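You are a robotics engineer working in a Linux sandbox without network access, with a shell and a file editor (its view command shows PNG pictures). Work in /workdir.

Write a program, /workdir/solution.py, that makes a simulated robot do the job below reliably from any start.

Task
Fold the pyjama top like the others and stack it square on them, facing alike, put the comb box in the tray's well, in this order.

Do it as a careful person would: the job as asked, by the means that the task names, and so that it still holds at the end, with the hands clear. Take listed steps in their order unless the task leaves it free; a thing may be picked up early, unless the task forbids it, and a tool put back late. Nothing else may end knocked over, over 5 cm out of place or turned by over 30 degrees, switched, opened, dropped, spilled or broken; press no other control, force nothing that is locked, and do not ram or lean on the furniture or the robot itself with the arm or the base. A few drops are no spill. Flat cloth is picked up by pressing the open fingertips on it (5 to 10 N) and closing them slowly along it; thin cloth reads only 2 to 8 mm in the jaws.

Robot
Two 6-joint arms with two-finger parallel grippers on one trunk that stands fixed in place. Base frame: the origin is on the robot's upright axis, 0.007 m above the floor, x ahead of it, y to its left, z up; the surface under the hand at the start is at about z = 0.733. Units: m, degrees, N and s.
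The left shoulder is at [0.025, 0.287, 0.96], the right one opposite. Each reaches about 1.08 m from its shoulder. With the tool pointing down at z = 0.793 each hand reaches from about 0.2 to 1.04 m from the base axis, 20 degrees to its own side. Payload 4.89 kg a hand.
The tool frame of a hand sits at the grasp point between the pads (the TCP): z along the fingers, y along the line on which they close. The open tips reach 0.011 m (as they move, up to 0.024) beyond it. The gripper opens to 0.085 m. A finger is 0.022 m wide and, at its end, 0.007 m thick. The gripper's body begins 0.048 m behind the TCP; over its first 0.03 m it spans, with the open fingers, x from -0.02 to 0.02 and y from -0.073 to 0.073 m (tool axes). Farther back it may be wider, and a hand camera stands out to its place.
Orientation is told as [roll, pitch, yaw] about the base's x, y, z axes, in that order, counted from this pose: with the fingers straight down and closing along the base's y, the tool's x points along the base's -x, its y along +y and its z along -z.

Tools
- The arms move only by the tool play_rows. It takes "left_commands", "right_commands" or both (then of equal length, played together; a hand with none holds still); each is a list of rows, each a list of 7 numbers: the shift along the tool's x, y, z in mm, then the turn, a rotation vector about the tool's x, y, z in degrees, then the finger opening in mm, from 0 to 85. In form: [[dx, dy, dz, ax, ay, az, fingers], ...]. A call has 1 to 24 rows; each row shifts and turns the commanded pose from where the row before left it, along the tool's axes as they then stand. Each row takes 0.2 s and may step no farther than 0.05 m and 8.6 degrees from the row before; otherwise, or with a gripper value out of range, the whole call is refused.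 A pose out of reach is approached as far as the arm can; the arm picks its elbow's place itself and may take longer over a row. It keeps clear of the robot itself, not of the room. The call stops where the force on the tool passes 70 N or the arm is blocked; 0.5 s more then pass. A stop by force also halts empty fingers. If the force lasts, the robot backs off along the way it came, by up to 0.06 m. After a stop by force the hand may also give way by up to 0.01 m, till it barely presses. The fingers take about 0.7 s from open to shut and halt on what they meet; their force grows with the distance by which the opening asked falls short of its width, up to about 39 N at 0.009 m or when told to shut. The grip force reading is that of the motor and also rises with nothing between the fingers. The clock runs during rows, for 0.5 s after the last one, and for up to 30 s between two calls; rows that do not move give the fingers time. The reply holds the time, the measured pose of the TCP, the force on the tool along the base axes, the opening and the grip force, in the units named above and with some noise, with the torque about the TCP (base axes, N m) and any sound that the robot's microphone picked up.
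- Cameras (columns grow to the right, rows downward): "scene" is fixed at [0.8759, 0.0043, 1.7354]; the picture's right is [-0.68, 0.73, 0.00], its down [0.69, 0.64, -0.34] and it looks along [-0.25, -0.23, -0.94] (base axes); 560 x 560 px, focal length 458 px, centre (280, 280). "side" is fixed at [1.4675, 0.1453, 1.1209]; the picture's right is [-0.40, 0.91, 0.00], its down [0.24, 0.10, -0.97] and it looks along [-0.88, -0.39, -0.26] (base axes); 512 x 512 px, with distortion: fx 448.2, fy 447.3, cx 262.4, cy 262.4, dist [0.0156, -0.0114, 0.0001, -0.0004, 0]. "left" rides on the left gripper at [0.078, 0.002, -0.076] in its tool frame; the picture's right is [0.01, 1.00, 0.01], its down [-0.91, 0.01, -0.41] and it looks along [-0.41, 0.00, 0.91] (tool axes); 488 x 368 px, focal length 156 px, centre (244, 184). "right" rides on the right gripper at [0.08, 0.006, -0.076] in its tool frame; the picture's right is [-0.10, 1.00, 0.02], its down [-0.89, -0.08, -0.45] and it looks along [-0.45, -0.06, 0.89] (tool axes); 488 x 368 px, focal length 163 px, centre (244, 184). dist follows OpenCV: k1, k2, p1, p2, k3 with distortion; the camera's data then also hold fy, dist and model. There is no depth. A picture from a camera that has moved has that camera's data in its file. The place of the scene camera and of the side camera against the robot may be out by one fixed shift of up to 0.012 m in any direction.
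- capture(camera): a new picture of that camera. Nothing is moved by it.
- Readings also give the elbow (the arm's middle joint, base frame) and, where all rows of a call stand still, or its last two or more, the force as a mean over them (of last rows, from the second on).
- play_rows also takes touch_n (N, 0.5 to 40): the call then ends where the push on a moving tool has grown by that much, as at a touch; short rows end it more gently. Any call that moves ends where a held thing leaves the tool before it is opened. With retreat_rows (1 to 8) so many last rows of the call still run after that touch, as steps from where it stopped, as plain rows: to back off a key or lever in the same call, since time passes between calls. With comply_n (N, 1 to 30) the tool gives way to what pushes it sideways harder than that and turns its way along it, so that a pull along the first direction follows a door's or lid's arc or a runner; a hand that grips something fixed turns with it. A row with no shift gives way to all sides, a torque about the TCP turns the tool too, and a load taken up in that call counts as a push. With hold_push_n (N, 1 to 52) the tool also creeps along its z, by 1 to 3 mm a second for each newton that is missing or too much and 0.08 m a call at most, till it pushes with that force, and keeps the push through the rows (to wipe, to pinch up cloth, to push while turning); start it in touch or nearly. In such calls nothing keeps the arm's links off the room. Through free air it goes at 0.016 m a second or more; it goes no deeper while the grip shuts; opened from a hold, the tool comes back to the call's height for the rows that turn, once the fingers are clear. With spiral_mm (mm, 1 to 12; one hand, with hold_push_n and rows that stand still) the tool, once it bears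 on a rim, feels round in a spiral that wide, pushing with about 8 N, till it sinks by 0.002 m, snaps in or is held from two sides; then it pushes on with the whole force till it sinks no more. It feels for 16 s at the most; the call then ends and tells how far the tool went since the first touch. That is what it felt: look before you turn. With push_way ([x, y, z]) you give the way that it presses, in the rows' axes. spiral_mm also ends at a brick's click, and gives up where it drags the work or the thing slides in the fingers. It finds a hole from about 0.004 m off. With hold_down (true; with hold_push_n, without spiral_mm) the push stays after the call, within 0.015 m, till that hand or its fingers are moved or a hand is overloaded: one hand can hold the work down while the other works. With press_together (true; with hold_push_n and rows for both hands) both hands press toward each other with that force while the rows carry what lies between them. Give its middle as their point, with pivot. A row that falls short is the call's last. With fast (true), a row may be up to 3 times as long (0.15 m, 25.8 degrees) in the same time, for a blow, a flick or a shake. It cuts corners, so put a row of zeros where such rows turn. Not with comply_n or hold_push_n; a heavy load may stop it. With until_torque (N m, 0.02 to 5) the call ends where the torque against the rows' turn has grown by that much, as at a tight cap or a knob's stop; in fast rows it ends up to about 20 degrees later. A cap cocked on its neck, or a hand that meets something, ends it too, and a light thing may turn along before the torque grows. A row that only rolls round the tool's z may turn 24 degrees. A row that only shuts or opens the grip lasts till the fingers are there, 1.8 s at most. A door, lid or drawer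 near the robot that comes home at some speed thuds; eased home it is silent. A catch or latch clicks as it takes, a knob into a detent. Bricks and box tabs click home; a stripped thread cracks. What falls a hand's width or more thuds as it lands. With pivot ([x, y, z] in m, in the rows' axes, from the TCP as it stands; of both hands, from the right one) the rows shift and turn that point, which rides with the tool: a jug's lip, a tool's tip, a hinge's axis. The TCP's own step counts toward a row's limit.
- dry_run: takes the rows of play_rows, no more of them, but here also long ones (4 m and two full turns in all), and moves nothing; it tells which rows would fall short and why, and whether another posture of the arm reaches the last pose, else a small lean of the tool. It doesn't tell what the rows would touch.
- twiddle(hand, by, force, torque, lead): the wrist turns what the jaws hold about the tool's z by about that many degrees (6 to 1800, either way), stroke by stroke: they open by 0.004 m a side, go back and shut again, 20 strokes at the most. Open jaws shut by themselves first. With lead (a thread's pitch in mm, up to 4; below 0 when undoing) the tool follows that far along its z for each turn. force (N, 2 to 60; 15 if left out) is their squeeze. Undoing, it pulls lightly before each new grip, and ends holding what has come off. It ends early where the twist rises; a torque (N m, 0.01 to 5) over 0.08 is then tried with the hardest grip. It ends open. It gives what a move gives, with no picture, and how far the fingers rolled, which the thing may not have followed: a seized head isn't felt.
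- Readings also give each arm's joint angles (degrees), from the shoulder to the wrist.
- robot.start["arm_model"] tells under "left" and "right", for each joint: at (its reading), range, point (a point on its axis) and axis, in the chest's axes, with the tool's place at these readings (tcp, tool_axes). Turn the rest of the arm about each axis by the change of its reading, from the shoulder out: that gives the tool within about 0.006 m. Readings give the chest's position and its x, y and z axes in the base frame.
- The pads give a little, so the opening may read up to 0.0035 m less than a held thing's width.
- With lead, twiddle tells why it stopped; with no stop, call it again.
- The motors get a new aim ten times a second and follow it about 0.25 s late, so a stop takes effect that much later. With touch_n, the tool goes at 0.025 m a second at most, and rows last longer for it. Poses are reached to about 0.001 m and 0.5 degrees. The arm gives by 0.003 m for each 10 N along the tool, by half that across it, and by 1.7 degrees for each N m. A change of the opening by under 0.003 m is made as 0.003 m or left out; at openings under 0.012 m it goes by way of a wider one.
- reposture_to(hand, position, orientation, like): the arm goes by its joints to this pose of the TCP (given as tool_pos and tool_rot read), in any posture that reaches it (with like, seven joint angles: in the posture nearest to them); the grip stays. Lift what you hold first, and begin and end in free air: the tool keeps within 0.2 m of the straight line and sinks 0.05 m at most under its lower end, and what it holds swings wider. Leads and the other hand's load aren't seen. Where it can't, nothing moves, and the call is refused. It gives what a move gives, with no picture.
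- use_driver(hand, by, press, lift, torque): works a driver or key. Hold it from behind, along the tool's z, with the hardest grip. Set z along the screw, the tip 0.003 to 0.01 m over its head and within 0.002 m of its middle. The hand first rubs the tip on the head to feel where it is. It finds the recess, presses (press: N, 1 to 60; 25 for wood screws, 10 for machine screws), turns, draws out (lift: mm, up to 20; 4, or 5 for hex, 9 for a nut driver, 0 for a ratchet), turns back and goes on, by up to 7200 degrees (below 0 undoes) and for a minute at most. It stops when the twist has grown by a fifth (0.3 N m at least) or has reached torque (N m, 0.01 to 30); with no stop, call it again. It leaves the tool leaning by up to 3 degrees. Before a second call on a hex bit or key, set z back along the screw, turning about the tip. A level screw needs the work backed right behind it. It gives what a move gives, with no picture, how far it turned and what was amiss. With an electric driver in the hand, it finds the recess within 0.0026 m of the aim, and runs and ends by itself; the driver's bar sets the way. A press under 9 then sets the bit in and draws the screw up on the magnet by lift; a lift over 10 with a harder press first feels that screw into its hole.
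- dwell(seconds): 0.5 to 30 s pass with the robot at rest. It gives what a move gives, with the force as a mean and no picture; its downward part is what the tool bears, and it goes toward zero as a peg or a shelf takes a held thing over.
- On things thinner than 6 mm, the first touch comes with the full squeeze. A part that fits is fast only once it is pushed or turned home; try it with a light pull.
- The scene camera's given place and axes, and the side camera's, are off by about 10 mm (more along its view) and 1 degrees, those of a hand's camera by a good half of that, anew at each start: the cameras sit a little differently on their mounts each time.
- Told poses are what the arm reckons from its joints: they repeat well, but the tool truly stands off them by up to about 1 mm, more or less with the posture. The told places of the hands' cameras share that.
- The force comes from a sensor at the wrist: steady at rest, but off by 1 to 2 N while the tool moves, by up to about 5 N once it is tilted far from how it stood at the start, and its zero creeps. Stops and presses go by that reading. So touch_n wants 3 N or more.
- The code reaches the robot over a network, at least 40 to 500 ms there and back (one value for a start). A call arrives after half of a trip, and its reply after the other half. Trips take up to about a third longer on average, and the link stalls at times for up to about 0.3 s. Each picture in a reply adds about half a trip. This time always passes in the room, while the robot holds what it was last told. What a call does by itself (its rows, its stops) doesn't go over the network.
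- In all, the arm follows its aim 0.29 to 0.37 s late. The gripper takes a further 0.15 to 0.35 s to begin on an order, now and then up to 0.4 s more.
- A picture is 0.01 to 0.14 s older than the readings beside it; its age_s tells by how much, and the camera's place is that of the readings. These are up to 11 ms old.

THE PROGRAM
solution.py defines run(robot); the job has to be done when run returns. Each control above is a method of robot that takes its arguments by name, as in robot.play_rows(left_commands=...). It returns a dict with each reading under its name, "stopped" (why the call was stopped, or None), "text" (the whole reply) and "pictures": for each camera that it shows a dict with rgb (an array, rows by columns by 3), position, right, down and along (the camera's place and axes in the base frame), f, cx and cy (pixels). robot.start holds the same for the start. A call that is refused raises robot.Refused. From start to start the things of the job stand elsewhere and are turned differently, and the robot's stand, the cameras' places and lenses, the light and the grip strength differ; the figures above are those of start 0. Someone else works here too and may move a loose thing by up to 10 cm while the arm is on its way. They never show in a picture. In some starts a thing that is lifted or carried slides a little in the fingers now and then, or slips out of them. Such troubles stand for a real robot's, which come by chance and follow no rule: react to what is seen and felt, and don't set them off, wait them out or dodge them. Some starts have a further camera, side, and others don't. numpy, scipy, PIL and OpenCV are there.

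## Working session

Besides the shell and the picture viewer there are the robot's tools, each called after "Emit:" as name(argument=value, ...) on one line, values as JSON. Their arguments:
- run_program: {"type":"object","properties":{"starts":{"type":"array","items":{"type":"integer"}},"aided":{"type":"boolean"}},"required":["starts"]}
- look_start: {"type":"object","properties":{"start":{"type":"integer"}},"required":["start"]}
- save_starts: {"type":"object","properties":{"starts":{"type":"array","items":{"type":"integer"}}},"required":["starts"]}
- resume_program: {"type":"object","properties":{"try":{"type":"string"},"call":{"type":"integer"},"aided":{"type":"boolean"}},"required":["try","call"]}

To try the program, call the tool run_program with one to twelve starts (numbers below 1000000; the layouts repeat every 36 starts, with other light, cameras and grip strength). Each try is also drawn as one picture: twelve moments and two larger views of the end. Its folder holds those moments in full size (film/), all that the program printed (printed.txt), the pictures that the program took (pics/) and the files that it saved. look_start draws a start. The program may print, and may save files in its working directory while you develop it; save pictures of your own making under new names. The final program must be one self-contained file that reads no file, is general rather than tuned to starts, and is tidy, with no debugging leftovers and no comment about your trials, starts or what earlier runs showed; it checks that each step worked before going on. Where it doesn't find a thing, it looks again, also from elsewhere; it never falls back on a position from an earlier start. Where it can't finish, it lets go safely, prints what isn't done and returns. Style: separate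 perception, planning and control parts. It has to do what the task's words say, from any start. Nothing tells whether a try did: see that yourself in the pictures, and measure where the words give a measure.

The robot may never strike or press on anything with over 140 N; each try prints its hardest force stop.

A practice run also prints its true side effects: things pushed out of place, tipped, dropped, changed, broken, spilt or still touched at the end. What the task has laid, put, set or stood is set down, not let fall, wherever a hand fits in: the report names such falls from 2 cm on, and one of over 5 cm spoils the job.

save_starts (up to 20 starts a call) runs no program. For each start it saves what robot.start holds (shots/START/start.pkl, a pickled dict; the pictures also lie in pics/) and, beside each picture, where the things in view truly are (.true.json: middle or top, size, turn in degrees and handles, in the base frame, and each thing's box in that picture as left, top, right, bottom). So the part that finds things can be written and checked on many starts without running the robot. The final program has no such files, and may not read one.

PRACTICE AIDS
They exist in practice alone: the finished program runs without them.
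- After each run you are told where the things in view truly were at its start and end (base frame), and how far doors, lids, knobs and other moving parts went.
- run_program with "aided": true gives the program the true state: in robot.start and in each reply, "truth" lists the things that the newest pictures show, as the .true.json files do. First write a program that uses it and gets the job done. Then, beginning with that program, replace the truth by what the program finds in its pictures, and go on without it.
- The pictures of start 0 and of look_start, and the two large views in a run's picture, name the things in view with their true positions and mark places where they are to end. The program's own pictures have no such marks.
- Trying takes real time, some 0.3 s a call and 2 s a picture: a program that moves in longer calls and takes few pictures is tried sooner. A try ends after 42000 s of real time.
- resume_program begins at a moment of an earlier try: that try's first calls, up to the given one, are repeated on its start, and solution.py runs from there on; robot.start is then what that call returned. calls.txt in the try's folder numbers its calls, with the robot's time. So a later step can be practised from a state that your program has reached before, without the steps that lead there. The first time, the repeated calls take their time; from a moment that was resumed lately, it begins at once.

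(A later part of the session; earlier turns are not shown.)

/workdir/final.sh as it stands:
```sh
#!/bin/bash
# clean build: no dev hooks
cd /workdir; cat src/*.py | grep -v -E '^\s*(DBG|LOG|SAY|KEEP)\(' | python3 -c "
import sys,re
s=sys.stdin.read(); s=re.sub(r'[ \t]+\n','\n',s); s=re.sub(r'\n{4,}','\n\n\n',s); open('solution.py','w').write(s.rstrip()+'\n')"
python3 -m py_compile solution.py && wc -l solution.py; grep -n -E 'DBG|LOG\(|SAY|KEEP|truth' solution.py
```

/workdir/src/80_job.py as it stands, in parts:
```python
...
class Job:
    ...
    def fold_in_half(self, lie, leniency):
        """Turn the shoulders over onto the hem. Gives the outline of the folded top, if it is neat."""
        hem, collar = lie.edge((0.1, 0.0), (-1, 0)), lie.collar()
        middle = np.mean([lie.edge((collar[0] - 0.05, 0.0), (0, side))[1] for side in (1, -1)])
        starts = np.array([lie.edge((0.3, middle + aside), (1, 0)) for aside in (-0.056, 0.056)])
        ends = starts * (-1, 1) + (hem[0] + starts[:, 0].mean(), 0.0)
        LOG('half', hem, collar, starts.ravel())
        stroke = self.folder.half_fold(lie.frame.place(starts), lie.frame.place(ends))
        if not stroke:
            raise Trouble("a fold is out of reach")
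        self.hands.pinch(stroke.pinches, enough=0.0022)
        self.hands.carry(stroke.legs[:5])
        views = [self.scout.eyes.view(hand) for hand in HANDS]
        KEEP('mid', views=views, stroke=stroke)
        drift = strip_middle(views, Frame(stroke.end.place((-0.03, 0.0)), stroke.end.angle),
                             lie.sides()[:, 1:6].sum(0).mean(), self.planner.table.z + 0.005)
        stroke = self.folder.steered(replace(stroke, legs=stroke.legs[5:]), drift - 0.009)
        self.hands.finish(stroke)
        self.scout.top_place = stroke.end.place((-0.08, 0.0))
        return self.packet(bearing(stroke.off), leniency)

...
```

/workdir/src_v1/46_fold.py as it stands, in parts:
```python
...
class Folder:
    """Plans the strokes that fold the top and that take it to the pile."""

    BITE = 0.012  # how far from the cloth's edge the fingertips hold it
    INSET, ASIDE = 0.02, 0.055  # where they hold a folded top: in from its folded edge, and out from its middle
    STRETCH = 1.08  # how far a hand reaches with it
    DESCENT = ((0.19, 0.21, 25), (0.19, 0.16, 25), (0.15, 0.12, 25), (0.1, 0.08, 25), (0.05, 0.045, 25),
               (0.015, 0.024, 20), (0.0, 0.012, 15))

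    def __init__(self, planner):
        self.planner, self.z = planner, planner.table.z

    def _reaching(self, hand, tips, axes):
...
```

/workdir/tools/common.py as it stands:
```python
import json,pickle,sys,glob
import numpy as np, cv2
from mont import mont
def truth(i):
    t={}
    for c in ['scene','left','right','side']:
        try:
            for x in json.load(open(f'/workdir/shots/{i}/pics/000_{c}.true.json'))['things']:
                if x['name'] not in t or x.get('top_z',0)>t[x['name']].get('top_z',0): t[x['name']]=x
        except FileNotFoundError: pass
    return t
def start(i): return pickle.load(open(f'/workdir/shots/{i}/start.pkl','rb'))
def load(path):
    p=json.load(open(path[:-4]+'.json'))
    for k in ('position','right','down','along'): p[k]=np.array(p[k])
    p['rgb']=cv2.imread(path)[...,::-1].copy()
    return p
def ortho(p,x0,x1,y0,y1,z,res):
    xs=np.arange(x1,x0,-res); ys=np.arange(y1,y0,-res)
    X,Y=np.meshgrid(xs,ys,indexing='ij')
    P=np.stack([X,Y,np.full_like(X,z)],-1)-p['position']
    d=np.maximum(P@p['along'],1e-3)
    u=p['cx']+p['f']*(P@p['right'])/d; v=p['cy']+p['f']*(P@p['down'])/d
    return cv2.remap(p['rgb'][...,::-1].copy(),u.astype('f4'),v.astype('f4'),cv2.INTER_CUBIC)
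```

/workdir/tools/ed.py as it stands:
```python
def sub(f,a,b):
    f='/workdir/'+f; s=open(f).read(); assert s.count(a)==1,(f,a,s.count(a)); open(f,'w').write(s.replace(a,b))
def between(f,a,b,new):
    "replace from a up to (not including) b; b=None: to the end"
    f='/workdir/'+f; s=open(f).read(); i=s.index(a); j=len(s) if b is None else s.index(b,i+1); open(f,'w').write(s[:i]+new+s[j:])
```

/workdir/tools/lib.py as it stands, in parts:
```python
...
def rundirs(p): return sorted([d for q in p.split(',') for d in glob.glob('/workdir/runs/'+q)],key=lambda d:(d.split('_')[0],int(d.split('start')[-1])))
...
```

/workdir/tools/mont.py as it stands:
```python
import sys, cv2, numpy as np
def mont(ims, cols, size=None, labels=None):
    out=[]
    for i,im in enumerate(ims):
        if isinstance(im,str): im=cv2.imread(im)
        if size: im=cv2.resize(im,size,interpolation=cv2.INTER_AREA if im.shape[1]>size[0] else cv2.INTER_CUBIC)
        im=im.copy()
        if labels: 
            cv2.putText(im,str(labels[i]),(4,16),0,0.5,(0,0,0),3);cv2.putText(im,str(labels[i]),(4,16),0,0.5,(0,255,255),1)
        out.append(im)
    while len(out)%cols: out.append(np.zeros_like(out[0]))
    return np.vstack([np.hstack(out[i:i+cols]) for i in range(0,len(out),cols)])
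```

View /workdir/view/a.png

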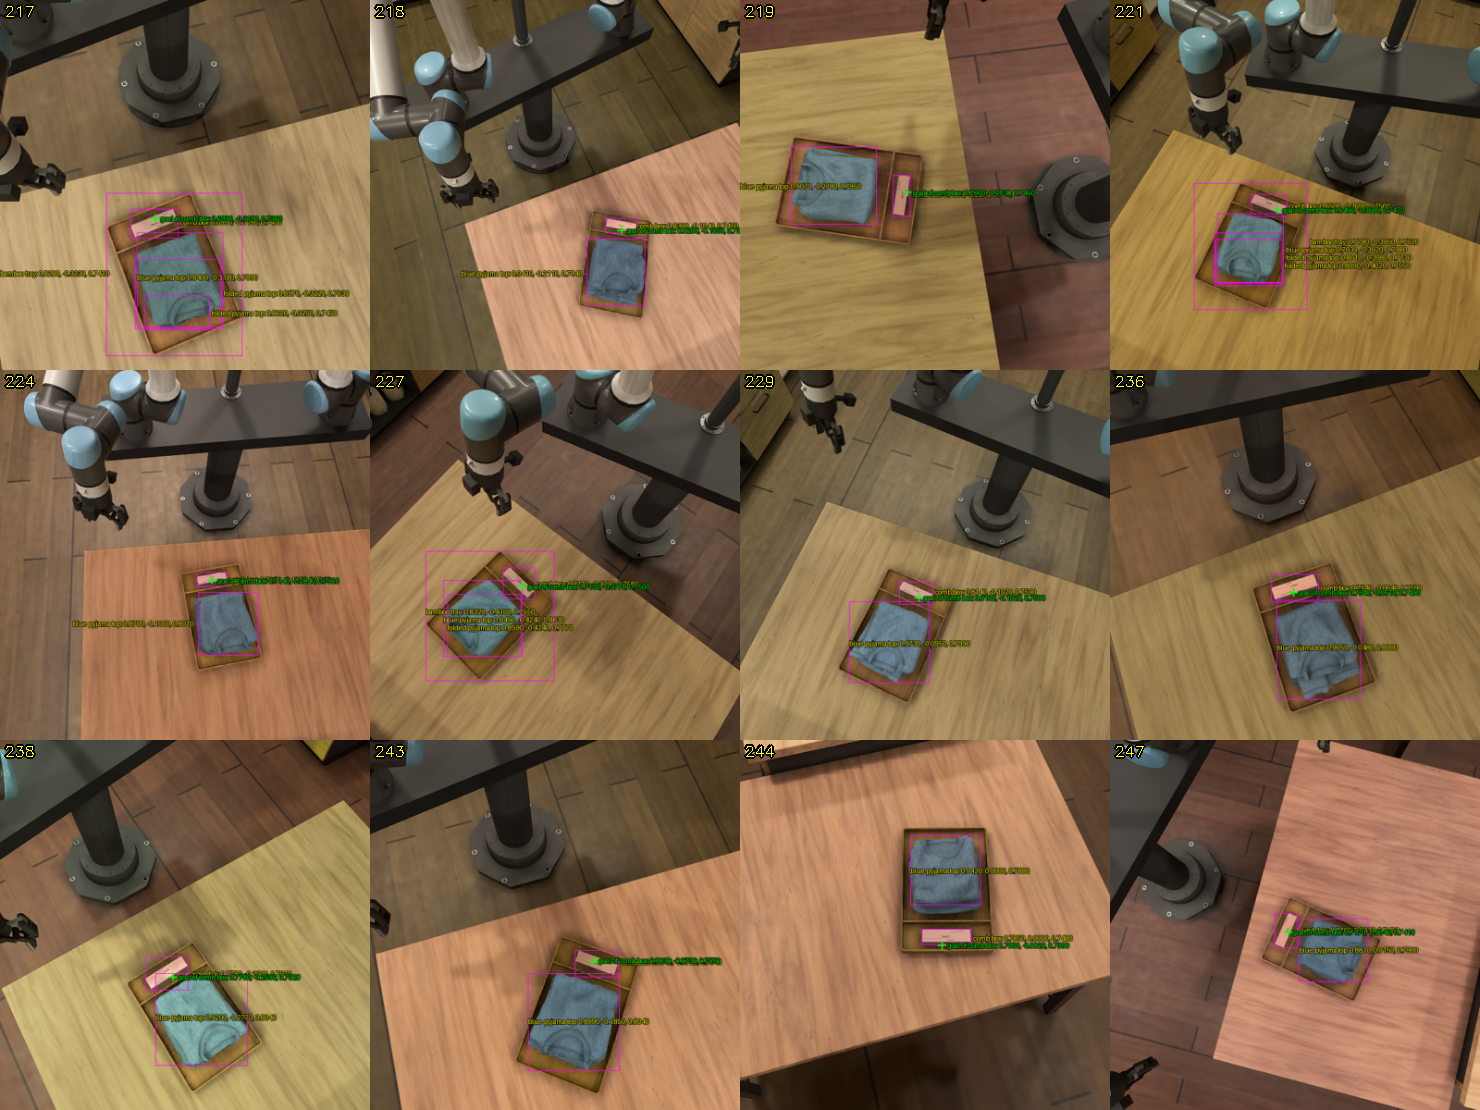

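View /workdir/view/b.png

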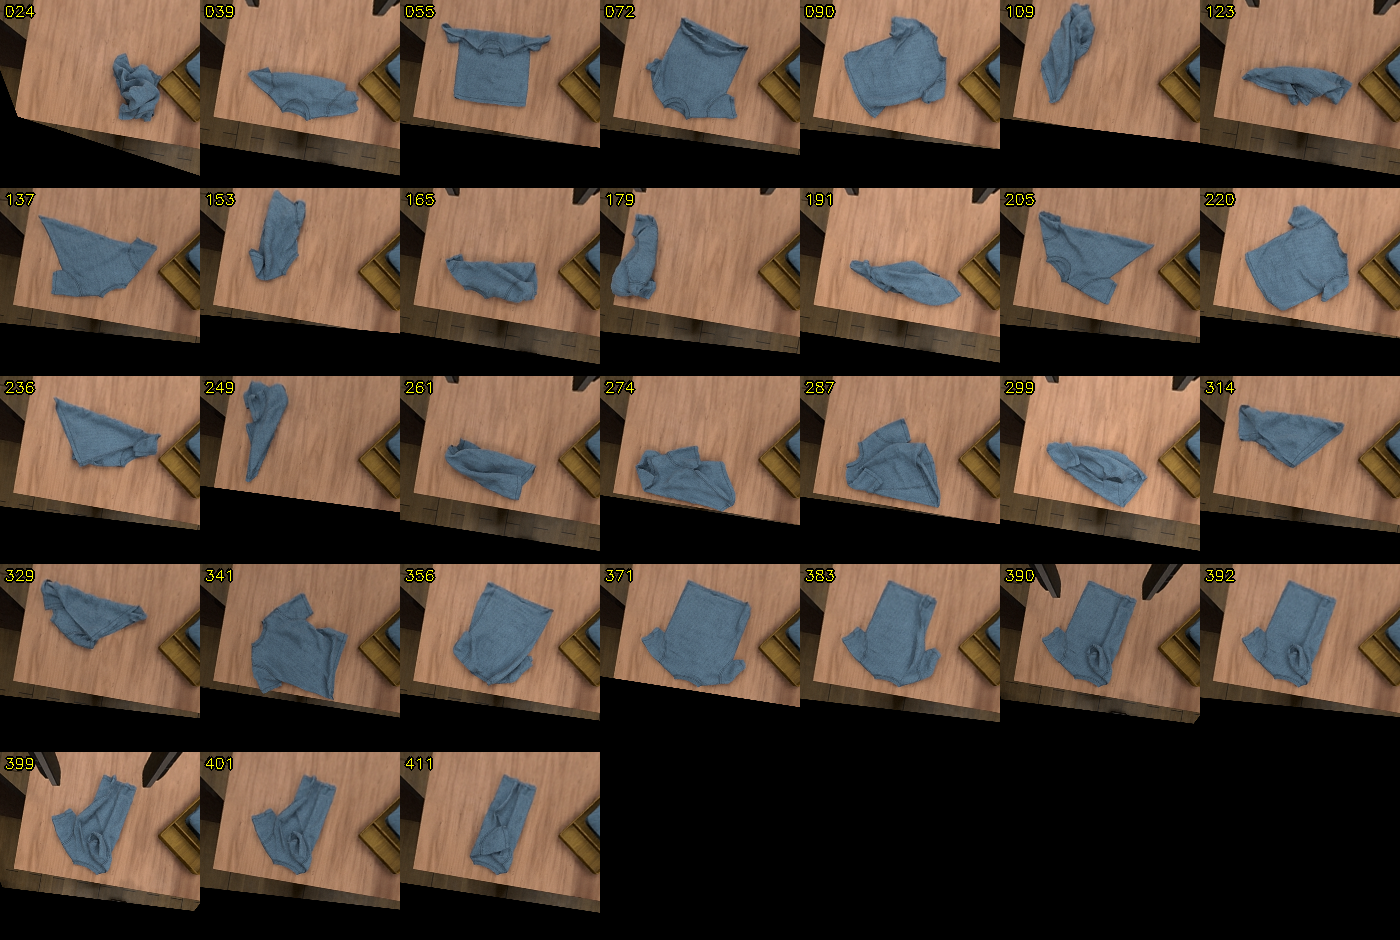

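```bash
cd /workdir/tools && python3 - <<'EOF'
from ed import *
sub('src/80_job.py','(hem[0] + starts[:, 0].mean(), 0.0)','(hem[0] + starts[:, 0].mean() - Folder.OVERLAP, 0.0)')
sub('src/46_fold.py','''    INSET, ASIDE = 0.02''','''    OVERLAP = 0.008  # how far past the hem the shoulders are laid: a pinch at the folded edge draws them back
    INSET, ASIDE = 0.02''')
EOF
cd .. && ./final.sh; diff solution.py final_v2.py; awk 'length>120' solution.py | wc -l; cp solution.py final_v3.py
grep -n -i "reach" runs/032_start229/calls.txt runs/032_start236/calls.txt | cut -c1-250 | head; sed -n 1,3p runs/032_start229/calls.txt | cut -c1-250
```

```text
2014 solution.py
1272d1271
<     OVERLAP = 0.008  # how far past the hem the shoulders are laid: a pinch at the folded edge draws them back
1882c1881
<         ends = starts * (-1, 1) + (hem[0] + starts[:, 0].mean() - Folder.OVERLAP, 0.0)
---
>         ends = starts * (-1, 1) + (hem[0] + starts[:, 0].mean(), 0.0)
0
1 0.1 s capture
2 0.4 s capture
3 2.6 s play_rows
```

Emit:
run_program(starts=[252,256,258,262,264,266,268,275,281,285,286,287])

```text
start 252: the program ran to its end; ended at 424 s after 193 calls; force stops 0; side effects: none; picture: runs/034_start252/film.png
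truly, at the start (base frame, m): blue pyjama top middle [0.811, 0.022, 0.762], its own corners (two of the hem, then the upper outer ends) [[0.714, -0.001, 0.736], [0.818, -0.013, 0.735], [0.806, -0.059, 0.772], [0.797, 0.125, 0.734]], the middle of its top edge [0.919, 0.048, 0.744], 23% lying open; comb box middle [0.91, -0.487, 0.742], turned -94.0 degrees; tray's well top [0.721, -0.231, 0.738], turned -95.0 degrees; folded pyjama top middle [0.887, -0.242, 0.767]; bamboo tray middle [0.854, -0.241, 0.743], turned -95.0 degrees; folded pyjama top middle [0.89, -0.245, 0.748]
truly, at the end (base frame, m): blue pyjama top middle [0.865, -0.242, 0.787], its own corners (two of the hem, then the upper outer ends) [[0.959, -0.246, 0.789], [0.955, -0.261, 0.788], [0.9, -0.219, 0.793], [0.868, -0.262, 0.786]], the middle of its top edge [0.96, -0.241, 0.792], 27% lying open; comb box middle [0.719, -0.232, 0.747], turned 86.0 degrees; tray's well top [0.719, -0.229, 0.738], turned -94.0 degrees

start 256: the program ran to its end; ended at 380 s after 179 calls; force stops 0; side effects: none; picture: runs/034_start256/film.png
truly, at the start (base frame, m): blue pyjama top middle [0.822, 0.118, 0.769], its own corners (two of the hem, then the upper outer ends) [[0.855, 0.176, 0.74], [0.8, 0.135, 0.74], [0.734, 0.121, 0.739], [0.914, 0.096, 0.739]], the middle of its top edge [0.787, 0.008, 0.745], 22% lying open; comb box middle [0.902, -0.494, 0.747], turned -72.0 degrees; tray's well top [0.749, -0.255, 0.743], turned -78.0 degrees
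truly, at the end (base frame, m): blue pyjama top middle [0.897, -0.224, 0.794], its own corners (two of the hem, then the upper outer ends) [[0.996, -0.194, 0.786], [0.966, -0.234, 0.794], [0.913, -0.178, 0.797], [0.875, -0.251, 0.787]], the middle of its top edge [1.003, -0.208, 0.8], 25% lying open; comb box middle [0.748, -0.256, 0.751], turned -78.0 degrees; tray's well top [0.749, -0.255, 0.743], turned -78.0 degrees

start 258: the program ran to its end; ended at 778 s after 338 calls; force stops 0; side effects: none; picture: runs/034_start258/film.png
truly, at the start (base frame, m): blue pyjama top middle [0.788, 0.1, 0.764], its own corners (two of the hem, then the upper outer ends) [[0.854, 0.169, 0.735], [0.796, 0.079, 0.734], [0.738, 0.142, 0.733], [0.815, 0.008, 0.74]], the middle of its top edge [0.676, 0.058, 0.749], 24% lying open; comb box middle [0.967, -0.425, 0.741], turned -78.0 degrees; tray's well top [0.766, -0.176, 0.737], turned -78.0 degrees; bamboo tray middle [0.901, -0.149, 0.742], turned -78.0 degrees; folded pyjama top middle [0.933, -0.14, 0.766]; folded pyjama top middle [0.937, -0.142, 0.747]
truly, at the end (base frame, m): blue pyjama top middle [0.924, -0.139, 0.786], its own corners (two of the hem, then the upper outer ends) [[1.004, -0.106, 0.79], [1.017, -0.131, 0.789], [0.956, -0.1, 0.791], [0.97, -0.147, 0.787]], the middle of its top edge [1.015, -0.123, 0.791], 27% lying open; comb box middle [0.767, -0.175, 0.746], turned -78.0 degrees; tray's well top [0.766, -0.176, 0.737], turned -78.0 degrees

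start 262: the program ran to its end; ended at 333 s after 175 calls; force stops 0; side effects: none; picture: runs/034_start262/film.png
truly, at the start (base frame, m): blue pyjama top middle [0.729, 0.127, 0.771], its own corners (two of the hem, then the upper outer ends) [[0.803, 0.192, 0.745], [0.696, 0.129, 0.751], [0.67, 0.22, 0.743], [0.8, 0.025, 0.743]], the middle of its top edge [0.654, 0.104, 0.749], 25% lying open; comb box middle [0.869, -0.454, 0.752], turned -114.0 degrees; tray's well top [0.699, -0.277, 0.747], turned -82.0 degrees
truly, at the end (base frame, m): blue pyjama top middle [0.849, -0.25, 0.799], its own corners (two of the hem, then the upper outer ends) [[0.94, -0.231, 0.795], [0.94, -0.261, 0.797], [0.867, -0.216, 0.806], [0.821, -0.247, 0.791]], the middle of its top edge [0.945, -0.239, 0.8], 27% lying open; comb box middle [0.697, -0.275, 0.757], turned 98.0 degrees; tray's well top [0.698, -0.277, 0.747], turned -82.0 degrees; bamboo tray middle [0.823, -0.259, 0.752], turned -82.0 degrees; folded pyjama top middle [0.848, -0.253, 0.775]
truly, parts that move: blue welcome box right front ear turns from 90 (shut) to 0 (open) degrees: -0 at the start, -0 to -0 on the way, -0 at the end; blue welcome box front wall turns from 90 (shut) to 0 (open) degrees: 0 at the start, 0 to 0 on the way, 0 at the end

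start 264: the program ran to its end; ended at 416 s after 218 calls; force stops 0; side effects: none; picture: runs/034_start264/film.png
truly, at the start (base frame, m): blue pyjama top middle [0.782, 0.211, 0.769], its own corners (two of the hem, then the upper outer ends) [[0.874, 0.255, 0.739], [0.782, 0.247, 0.737], [0.705, 0.275, 0.739], [0.827, 0.121, 0.736]], the middle of its top edge [0.693, 0.16, 0.746], 23% lying open; comb box middle [0.953, -0.32, 0.744], turned -65.0 degrees; tray's well top [0.732, -0.125, 0.74], turned -75.0 degrees
truly, at the end (base frame, m): blue pyjama top middle [0.874, -0.082, 0.789], its own corners (two of the hem, then the upper outer ends) [[0.956, -0.051, 0.793], [0.964, -0.072, 0.793], [0.879, -0.046, 0.792], [0.906, -0.112, 0.791]], the middle of its top edge [0.964, -0.049, 0.794], 27% lying open; comb box middle [0.731, -0.125, 0.749], turned 106.0 degrees; tray's well top [0.731, -0.125, 0.74], turned -75.0 degrees
Trying again: the fingers missed the comb box.

start 266: the program ran to its end; ended at 375 s after 169 calls; force stops 0; side effects: none; picture: runs/034_start266/film.png
truly, at the start (base frame, m): blue pyjama top middle [0.798, 0.062, 0.772], its own corners (two of the hem, then the upper outer ends) [[0.719, 0.017, 0.746], [0.798, -0.014, 0.746], [0.91, 0.064, 0.746], [0.694, 0.076, 0.745]], the middle of its top edge [0.805, 0.123, 0.75], 22% lying open; comb box middle [0.97, -0.439, 0.753], turned -120.0 degrees; tray's well top [0.772, -0.195, 0.749], turned -82.0 degrees
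truly, at the end (base frame, m): blue pyjama top middle [0.912, -0.175, 0.8], its own corners (two of the hem, then the upper outer ends) [[1.0, -0.165, 0.803], [0.992, -0.184, 0.803], [0.92, -0.134, 0.81], [0.912, -0.149, 0.803]], the middle of its top edge [1.002, -0.169, 0.804], 25% lying open; comb box middle [0.771, -0.196, 0.758], turned 98.0 degrees; tray's well top [0.771, -0.195, 0.749], turned -82.0 degrees

start 268: the program ran to its end; ended at 345 s after 187 calls; force stops 0; side effects: none; picture: runs/034_start268/film.png
truly, at the start (base frame, m): blue pyjama top middle [0.757, -0.078, 0.765], its own corners (two of the hem, then the upper outer ends) [[0.663, -0.094, 0.74], [0.734, -0.138, 0.74], [0.816, -0.053, 0.739], [0.638, -0.015, 0.739]], the middle of its top edge [0.717, -0.016, 0.741], 24% lying open; comb box middle [0.741, -0.654, 0.748], turned -108.0 degrees; tray's well top [0.644, -0.375, 0.743], turned -104.0 degrees
truly, at the end (base frame, m): blue pyjama top middle [0.806, -0.414, 0.793], its own corners (two of the hem, then the upper outer ends) [[0.896, -0.412, 0.791], [0.896, -0.463, 0.789], [0.855, -0.394, 0.8], [0.791, -0.428, 0.786]], the middle of its top edge [0.901, -0.419, 0.792], 27% lying open; comb box middle [0.645, -0.376, 0.753], turned 76.0 degrees; tray's well top [0.644, -0.376, 0.743], turned -104.0 degrees; folded pyjama top middle [0.796, -0.412, 0.771]; bamboo tray middle [0.77, -0.408, 0.748], turned -104.0 degrees; folded pyjama top middle [0.803, -0.417, 0.752]

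start 275: the program ran to its end; ended at 347 s after 169 calls; force stops 0; side effects: none; picture: runs/034_start275/film.png
truly, at the start (base frame, m): blue pyjama top middle [0.834, 0.151, 0.764], its own corners (two of the hem, then the upper outer ends) [[0.847, 0.227, 0.735], [0.83, 0.156, 0.742], [0.757, 0.175, 0.735], [0.887, 0.067, 0.735]], the middle of its top edge [0.774, 0.061, 0.748], 22% lying open; comb box middle [0.968, -0.371, 0.742], turned -72.0 degrees; tray's well top [0.832, -0.204, 0.739], turned -59.0 degrees
truly, at the end (base frame, m): blue pyjama top middle [0.967, -0.122, 0.789], its own corners (two of the hem, then the upper outer ends) [[1.021, -0.037, 0.782], [1.038, -0.124, 0.794], [1.001, -0.083, 0.792], [0.999, -0.126, 0.793]], the middle of its top edge [1.043, -0.065, 0.783], 28% lying open; comb box middle [0.833, -0.205, 0.747], turned -59.0 degrees; tray's well top [0.832, -0.204, 0.739], turned -59.0 degrees

start 281: the program ran to its end; ended at 304 s after 161 calls; force stops 0; side effects: none; picture: runs/034_start281/film.png
truly, at the start (base frame, m): blue pyjama top middle [0.753, 0.184, 0.761], its own corners (two of the hem, then the upper outer ends) [[0.826, 0.228, 0.754], [0.739, 0.201, 0.761], [0.746, 0.27, 0.739], [0.87, 0.246, 0.744]], the middle of its top edge [0.704, 0.174, 0.743], 22% lying open; comb box middle [0.903, -0.425, 0.747], turned -82.0 degrees; tray's well top [0.689, -0.089, 0.743], turned -103.0 degrees; folded pyjama top middle [0.848, -0.125, 0.772]; bamboo tray middle [0.816, -0.12, 0.748], turned -103.0 degrees; folded pyjama top middle [0.85, -0.129, 0.752]
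truly, at the end (base frame, m): blue pyjama top middle [0.83, -0.12, 0.792], its own corners (two of the hem, then the upper outer ends) [[0.922, -0.142, 0.796], [0.908, -0.183, 0.797], [0.848, -0.084, 0.794], [0.854, -0.156, 0.79]], the middle of its top edge [0.918, -0.139, 0.8], 27% lying open; comb box middle [0.685, -0.09, 0.752], turned 77.0 degrees; tray's well top [0.687, -0.089, 0.743], turned -103.0 degrees
truly, parts that move: blue welcome box left inner wall turns from 90 (shut) to 0 (open) degrees: -0 at the start, -0 to -0 on the way, -0 at the end; blue welcome box left outer wall turns from 90 (shut) to 0 (open) degrees: -0 at the start, -0 to -0 on the way, -0 at the end; blue welcome box left front ear turns from 90 (shut) to 0 (open) degrees: -0 at the start, -0 to -0 on the way, -0 at the end; blue welcome box front wall turns from 90 (shut) to 0 (open) degrees: 0 at the start, 0 to 0 on the way, 0 at the end

start 285: the program ran to its end; ended at 308 s after 166 calls; force stops 0; side effects: none; picture: runs/034_start285/film.png
truly, at the start (base frame, m): blue pyjama top middle [0.792, 0.119, 0.773], its own corners (two of the hem, then the upper outer ends) [[0.697, 0.083, 0.742], [0.789, 0.083, 0.74], [0.863, 0.049, 0.743], [0.755, 0.213, 0.74]], the middle of its top edge [0.885, 0.162, 0.749], 23% lying open; comb box middle [0.879, -0.446, 0.749], turned -117.0 degrees; tray's well top [0.715, -0.195, 0.744], turned -83.0 degrees; bamboo tray middle [0.848, -0.18, 0.749], turned -83.0 degrees; folded pyjama top middle [0.88, -0.174, 0.773]; folded pyjama top middle [0.884, -0.177, 0.754]
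truly, at the end (base frame, m): blue pyjama top middle [0.867, -0.175, 0.793], its own corners (two of the hem, then the upper outer ends) [[0.931, -0.159, 0.792], [0.938, -0.179, 0.799], [0.911, -0.144, 0.799], [0.915, -0.187, 0.794]], the middle of its top edge [0.964, -0.164, 0.785], 28% lying open; comb box middle [0.715, -0.195, 0.754], turned -83.0 degrees; tray's well top [0.715, -0.195, 0.744], turned -83.0 degrees

start 286: the program ran to its end; ended at 321 s after 169 calls; force stops 0; side effects: none; picture: runs/034_start286/film.png
truly, at the start (base frame, m): blue pyjama top middle [0.774, 0.277, 0.769], its own corners (two of the hem, then the upper outer ends) [[0.83, 0.331, 0.758], [0.785, 0.296, 0.751], [0.696, 0.314, 0.75], [0.875, 0.353, 0.747]], the middle of its top edge [0.746, 0.187, 0.754], 23% lying open; comb box middle [0.971, -0.324, 0.755], turned -63.0 degrees; tray's well top [0.773, -0.162, 0.75], turned -68.0 degrees; bamboo tray middle [0.903, -0.109, 0.755], turned -68.0 degrees; folded pyjama top middle [0.934, -0.094, 0.779]
truly, at the end (base frame, m): blue pyjama top middle [0.922, -0.098, 0.803], its own corners (two of the hem, then the upper outer ends) [[1.004, -0.039, 0.798], [1.022, -0.085, 0.804], [0.925, -0.058, 0.804], [0.959, -0.112, 0.798]], the middle of its top edge [1.007, -0.074, 0.81], 27% lying open; comb box middle [0.772, -0.163, 0.76], turned -67.0 degrees; tray's well top [0.773, -0.162, 0.75], turned -68.0 degrees

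start 287: the program ran to its end; ended at 402 s after 173 calls; force stops 0; side effects: none; picture: runs/034_start287/film.png
truly, at the start (base frame, m): blue pyjama top middle [0.725, 0.212, 0.77], its own corners (two of the hem, then the upper outer ends) [[0.637, 0.172, 0.745], [0.723, 0.158, 0.745], [0.809, 0.144, 0.748], [0.655, 0.274, 0.745]], the middle of its top edge [0.795, 0.273, 0.753], 21% lying open; comb box middle [0.956, -0.338, 0.753], turned -96.0 degrees; tray's well top [0.696, -0.094, 0.749], turned -82.0 degrees; bamboo tray middle [0.834, -0.076, 0.754], turned -82.0 degrees; folded pyjama top middle [0.868, -0.069, 0.778]
truly, at the end (base frame, m): blue pyjama top middle [0.855, -0.07, 0.798], its own corners (two of the hem, then the upper outer ends) [[0.935, -0.051, 0.797], [0.922, -0.065, 0.797], [0.884, -0.029, 0.801], [0.865, -0.117, 0.795]], the middle of its top edge [0.953, -0.047, 0.795], 25% lying open; comb box middle [0.697, -0.092, 0.758], turned -83.0 degrees; tray's well top [0.696, -0.094, 0.749], turned -82.0 degrees
```

Emit:
save_starts(starts=[252,256,258,262,264,266,268,275,281,285,286,287])

```text
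shots/252: start.pkl, pics/000_scene.true.json, pics/000_right.true.json, pics/000_left.true.json, pics/000_side.true.json
shots/256: start.pkl, pics/000_scene.true.json, pics/000_right.true.json, pics/000_left.true.json, pics/000_side.true.json
shots/258: start.pkl, pics/000_scene.true.json, pics/000_right.true.json, pics/000_left.true.json, pics/000_side.true.json
shots/262: start.pkl, pics/000_scene.true.json, pics/000_right.true.json, pics/000_left.true.json, pics/000_side.true.json
shots/264: start.pkl, pics/000_scene.true.json, pics/000_right.true.json, pics/000_left.true.json, pics/000_side.true.json
shots/266: start.pkl, pics/000_scene.true.json, pics/000_right.true.json, pics/000_left.true.json, pics/000_side.true.json
shots/268: start.pkl, pics/000_scene.true.json, pics/000_right.true.json, pics/000_left.true.json, pics/000_side.true.json
shots/275: start.pkl, pics/000_scene.true.json, pics/000_right.true.json, pics/000_left.true.json, pics/000_side.true.json
shots/281: start.pkl, pics/000_scene.true.json, pics/000_right.true.json, pics/000_left.true.json, pics/000_side.true.json
shots/285: start.pkl, pics/000_scene.true.json, pics/000_right.true.json, pics/000_left.true.json, pics/000_side.true.json
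shots/286: start.pkl, pics/000_scene.true.json, pics/000_right.true.json, pics/000_left.true.json, pics/000_side.true.json
shots/287: start.pkl, pics/000_scene.true.json, pics/000_right.true.json, pics/000_left.true.json, pics/000_side.true.json
```

```bash
cd /workdir; cmp solution.py final_v3.py && cmp solution.py runs/034_start252/solution.py && echo same; cd tools; python3 meas.py '034_*'; python3 - <<'EOF'
from lib import *
ims=[];lab=[]
for d in rundirs('034_*'):
    im=cv2.imread(d+'/film.png'); ims.append(cv2.resize(im[600:1000,120:520],(370,370))); lab.append(d.split('start')[1])
cv2.imwrite('../view/b.png',mont(ims,4,None,lab))
EOF
```

```text
same
 252 z 0.733 pile [183. 167.] dsize [ 4. 14.] off [-11. -25.] turn  -1.5 past edges [ -5.  13. -16.  35.] sticks 6 collar 9 (0.037)
 256 z 0.738 pile [182. 164.] dsize [13. -3.] off [3. 1.] turn  -2.3 past edges [12.  8.  3. -1.] sticks 3 collar -3 (0.057)
 258 z 0.732 pile [189. 173.] dsize [10.  6.] off [-1.  3.] turn   3.7 past edges [16.  6. 14.  4.] sticks 9 collar -12 (0.050)
 262 z 0.742 pile [189. 175.] dsize [10. 13.] off [6. 3.] turn   0.2 past edges [14.  1. 12.  6.] sticks 3 collar -6 (0.041)
 264 z 0.735 pile [188. 172.] dsize [ 9. 13.] off [-7.  2.] turn   4.6 past edges [ 5. 17. 13.  7.] sticks 4 collar 6 (0.054)
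 266 z 0.744 pile [182. 167.] dsize [ 1. -9.] off [-7. -0.] turn  -1.9 past edges [ 4. 10. -3.  1.] sticks 9 collar -3 (0.034)
 268 z 0.738 pile [185. 169.] dsize [10.  6.] off [7. 3.] turn   2.0 past edges [22.  0. 10.  3.] sticks 9 collar 9 (0.053)
 275 z 0.734 pile [186. 171.] dsize [1. 9.] off [-6. -3.] turn  -0.5 past edges [ 2. 10.  7. 10.] sticks 8 collar 12 (0.034)
 281 z 0.738 pile [182. 168.] dsize [-1.  6.] off [-9.  4.] turn  -2.3 past edges [-2. 10.  9.  5.] sticks 9 collar 6 (0.068)
 285 z 0.739 pile [183. 168.] dsize [ 2. 22.] off [ -5. -10.] turn   0.7 past edges [ 1.  9.  5. 23.] sticks 4 collar -3 (0.050)
 286 z 0.746 pile [184. 167.] dsize [8. 9.] off [1. 1.] turn   0.5 past edges [17.  5.  8.  6.] sticks 12 collar 0 (0.050)
 287 z 0.744 pile [183. 167.] dsize [ 6. -5.] off [-2.  1.] turn   1.3 past edges [ 9.  6.  1. -0.] sticks 7 collar 9 (0.049)
```

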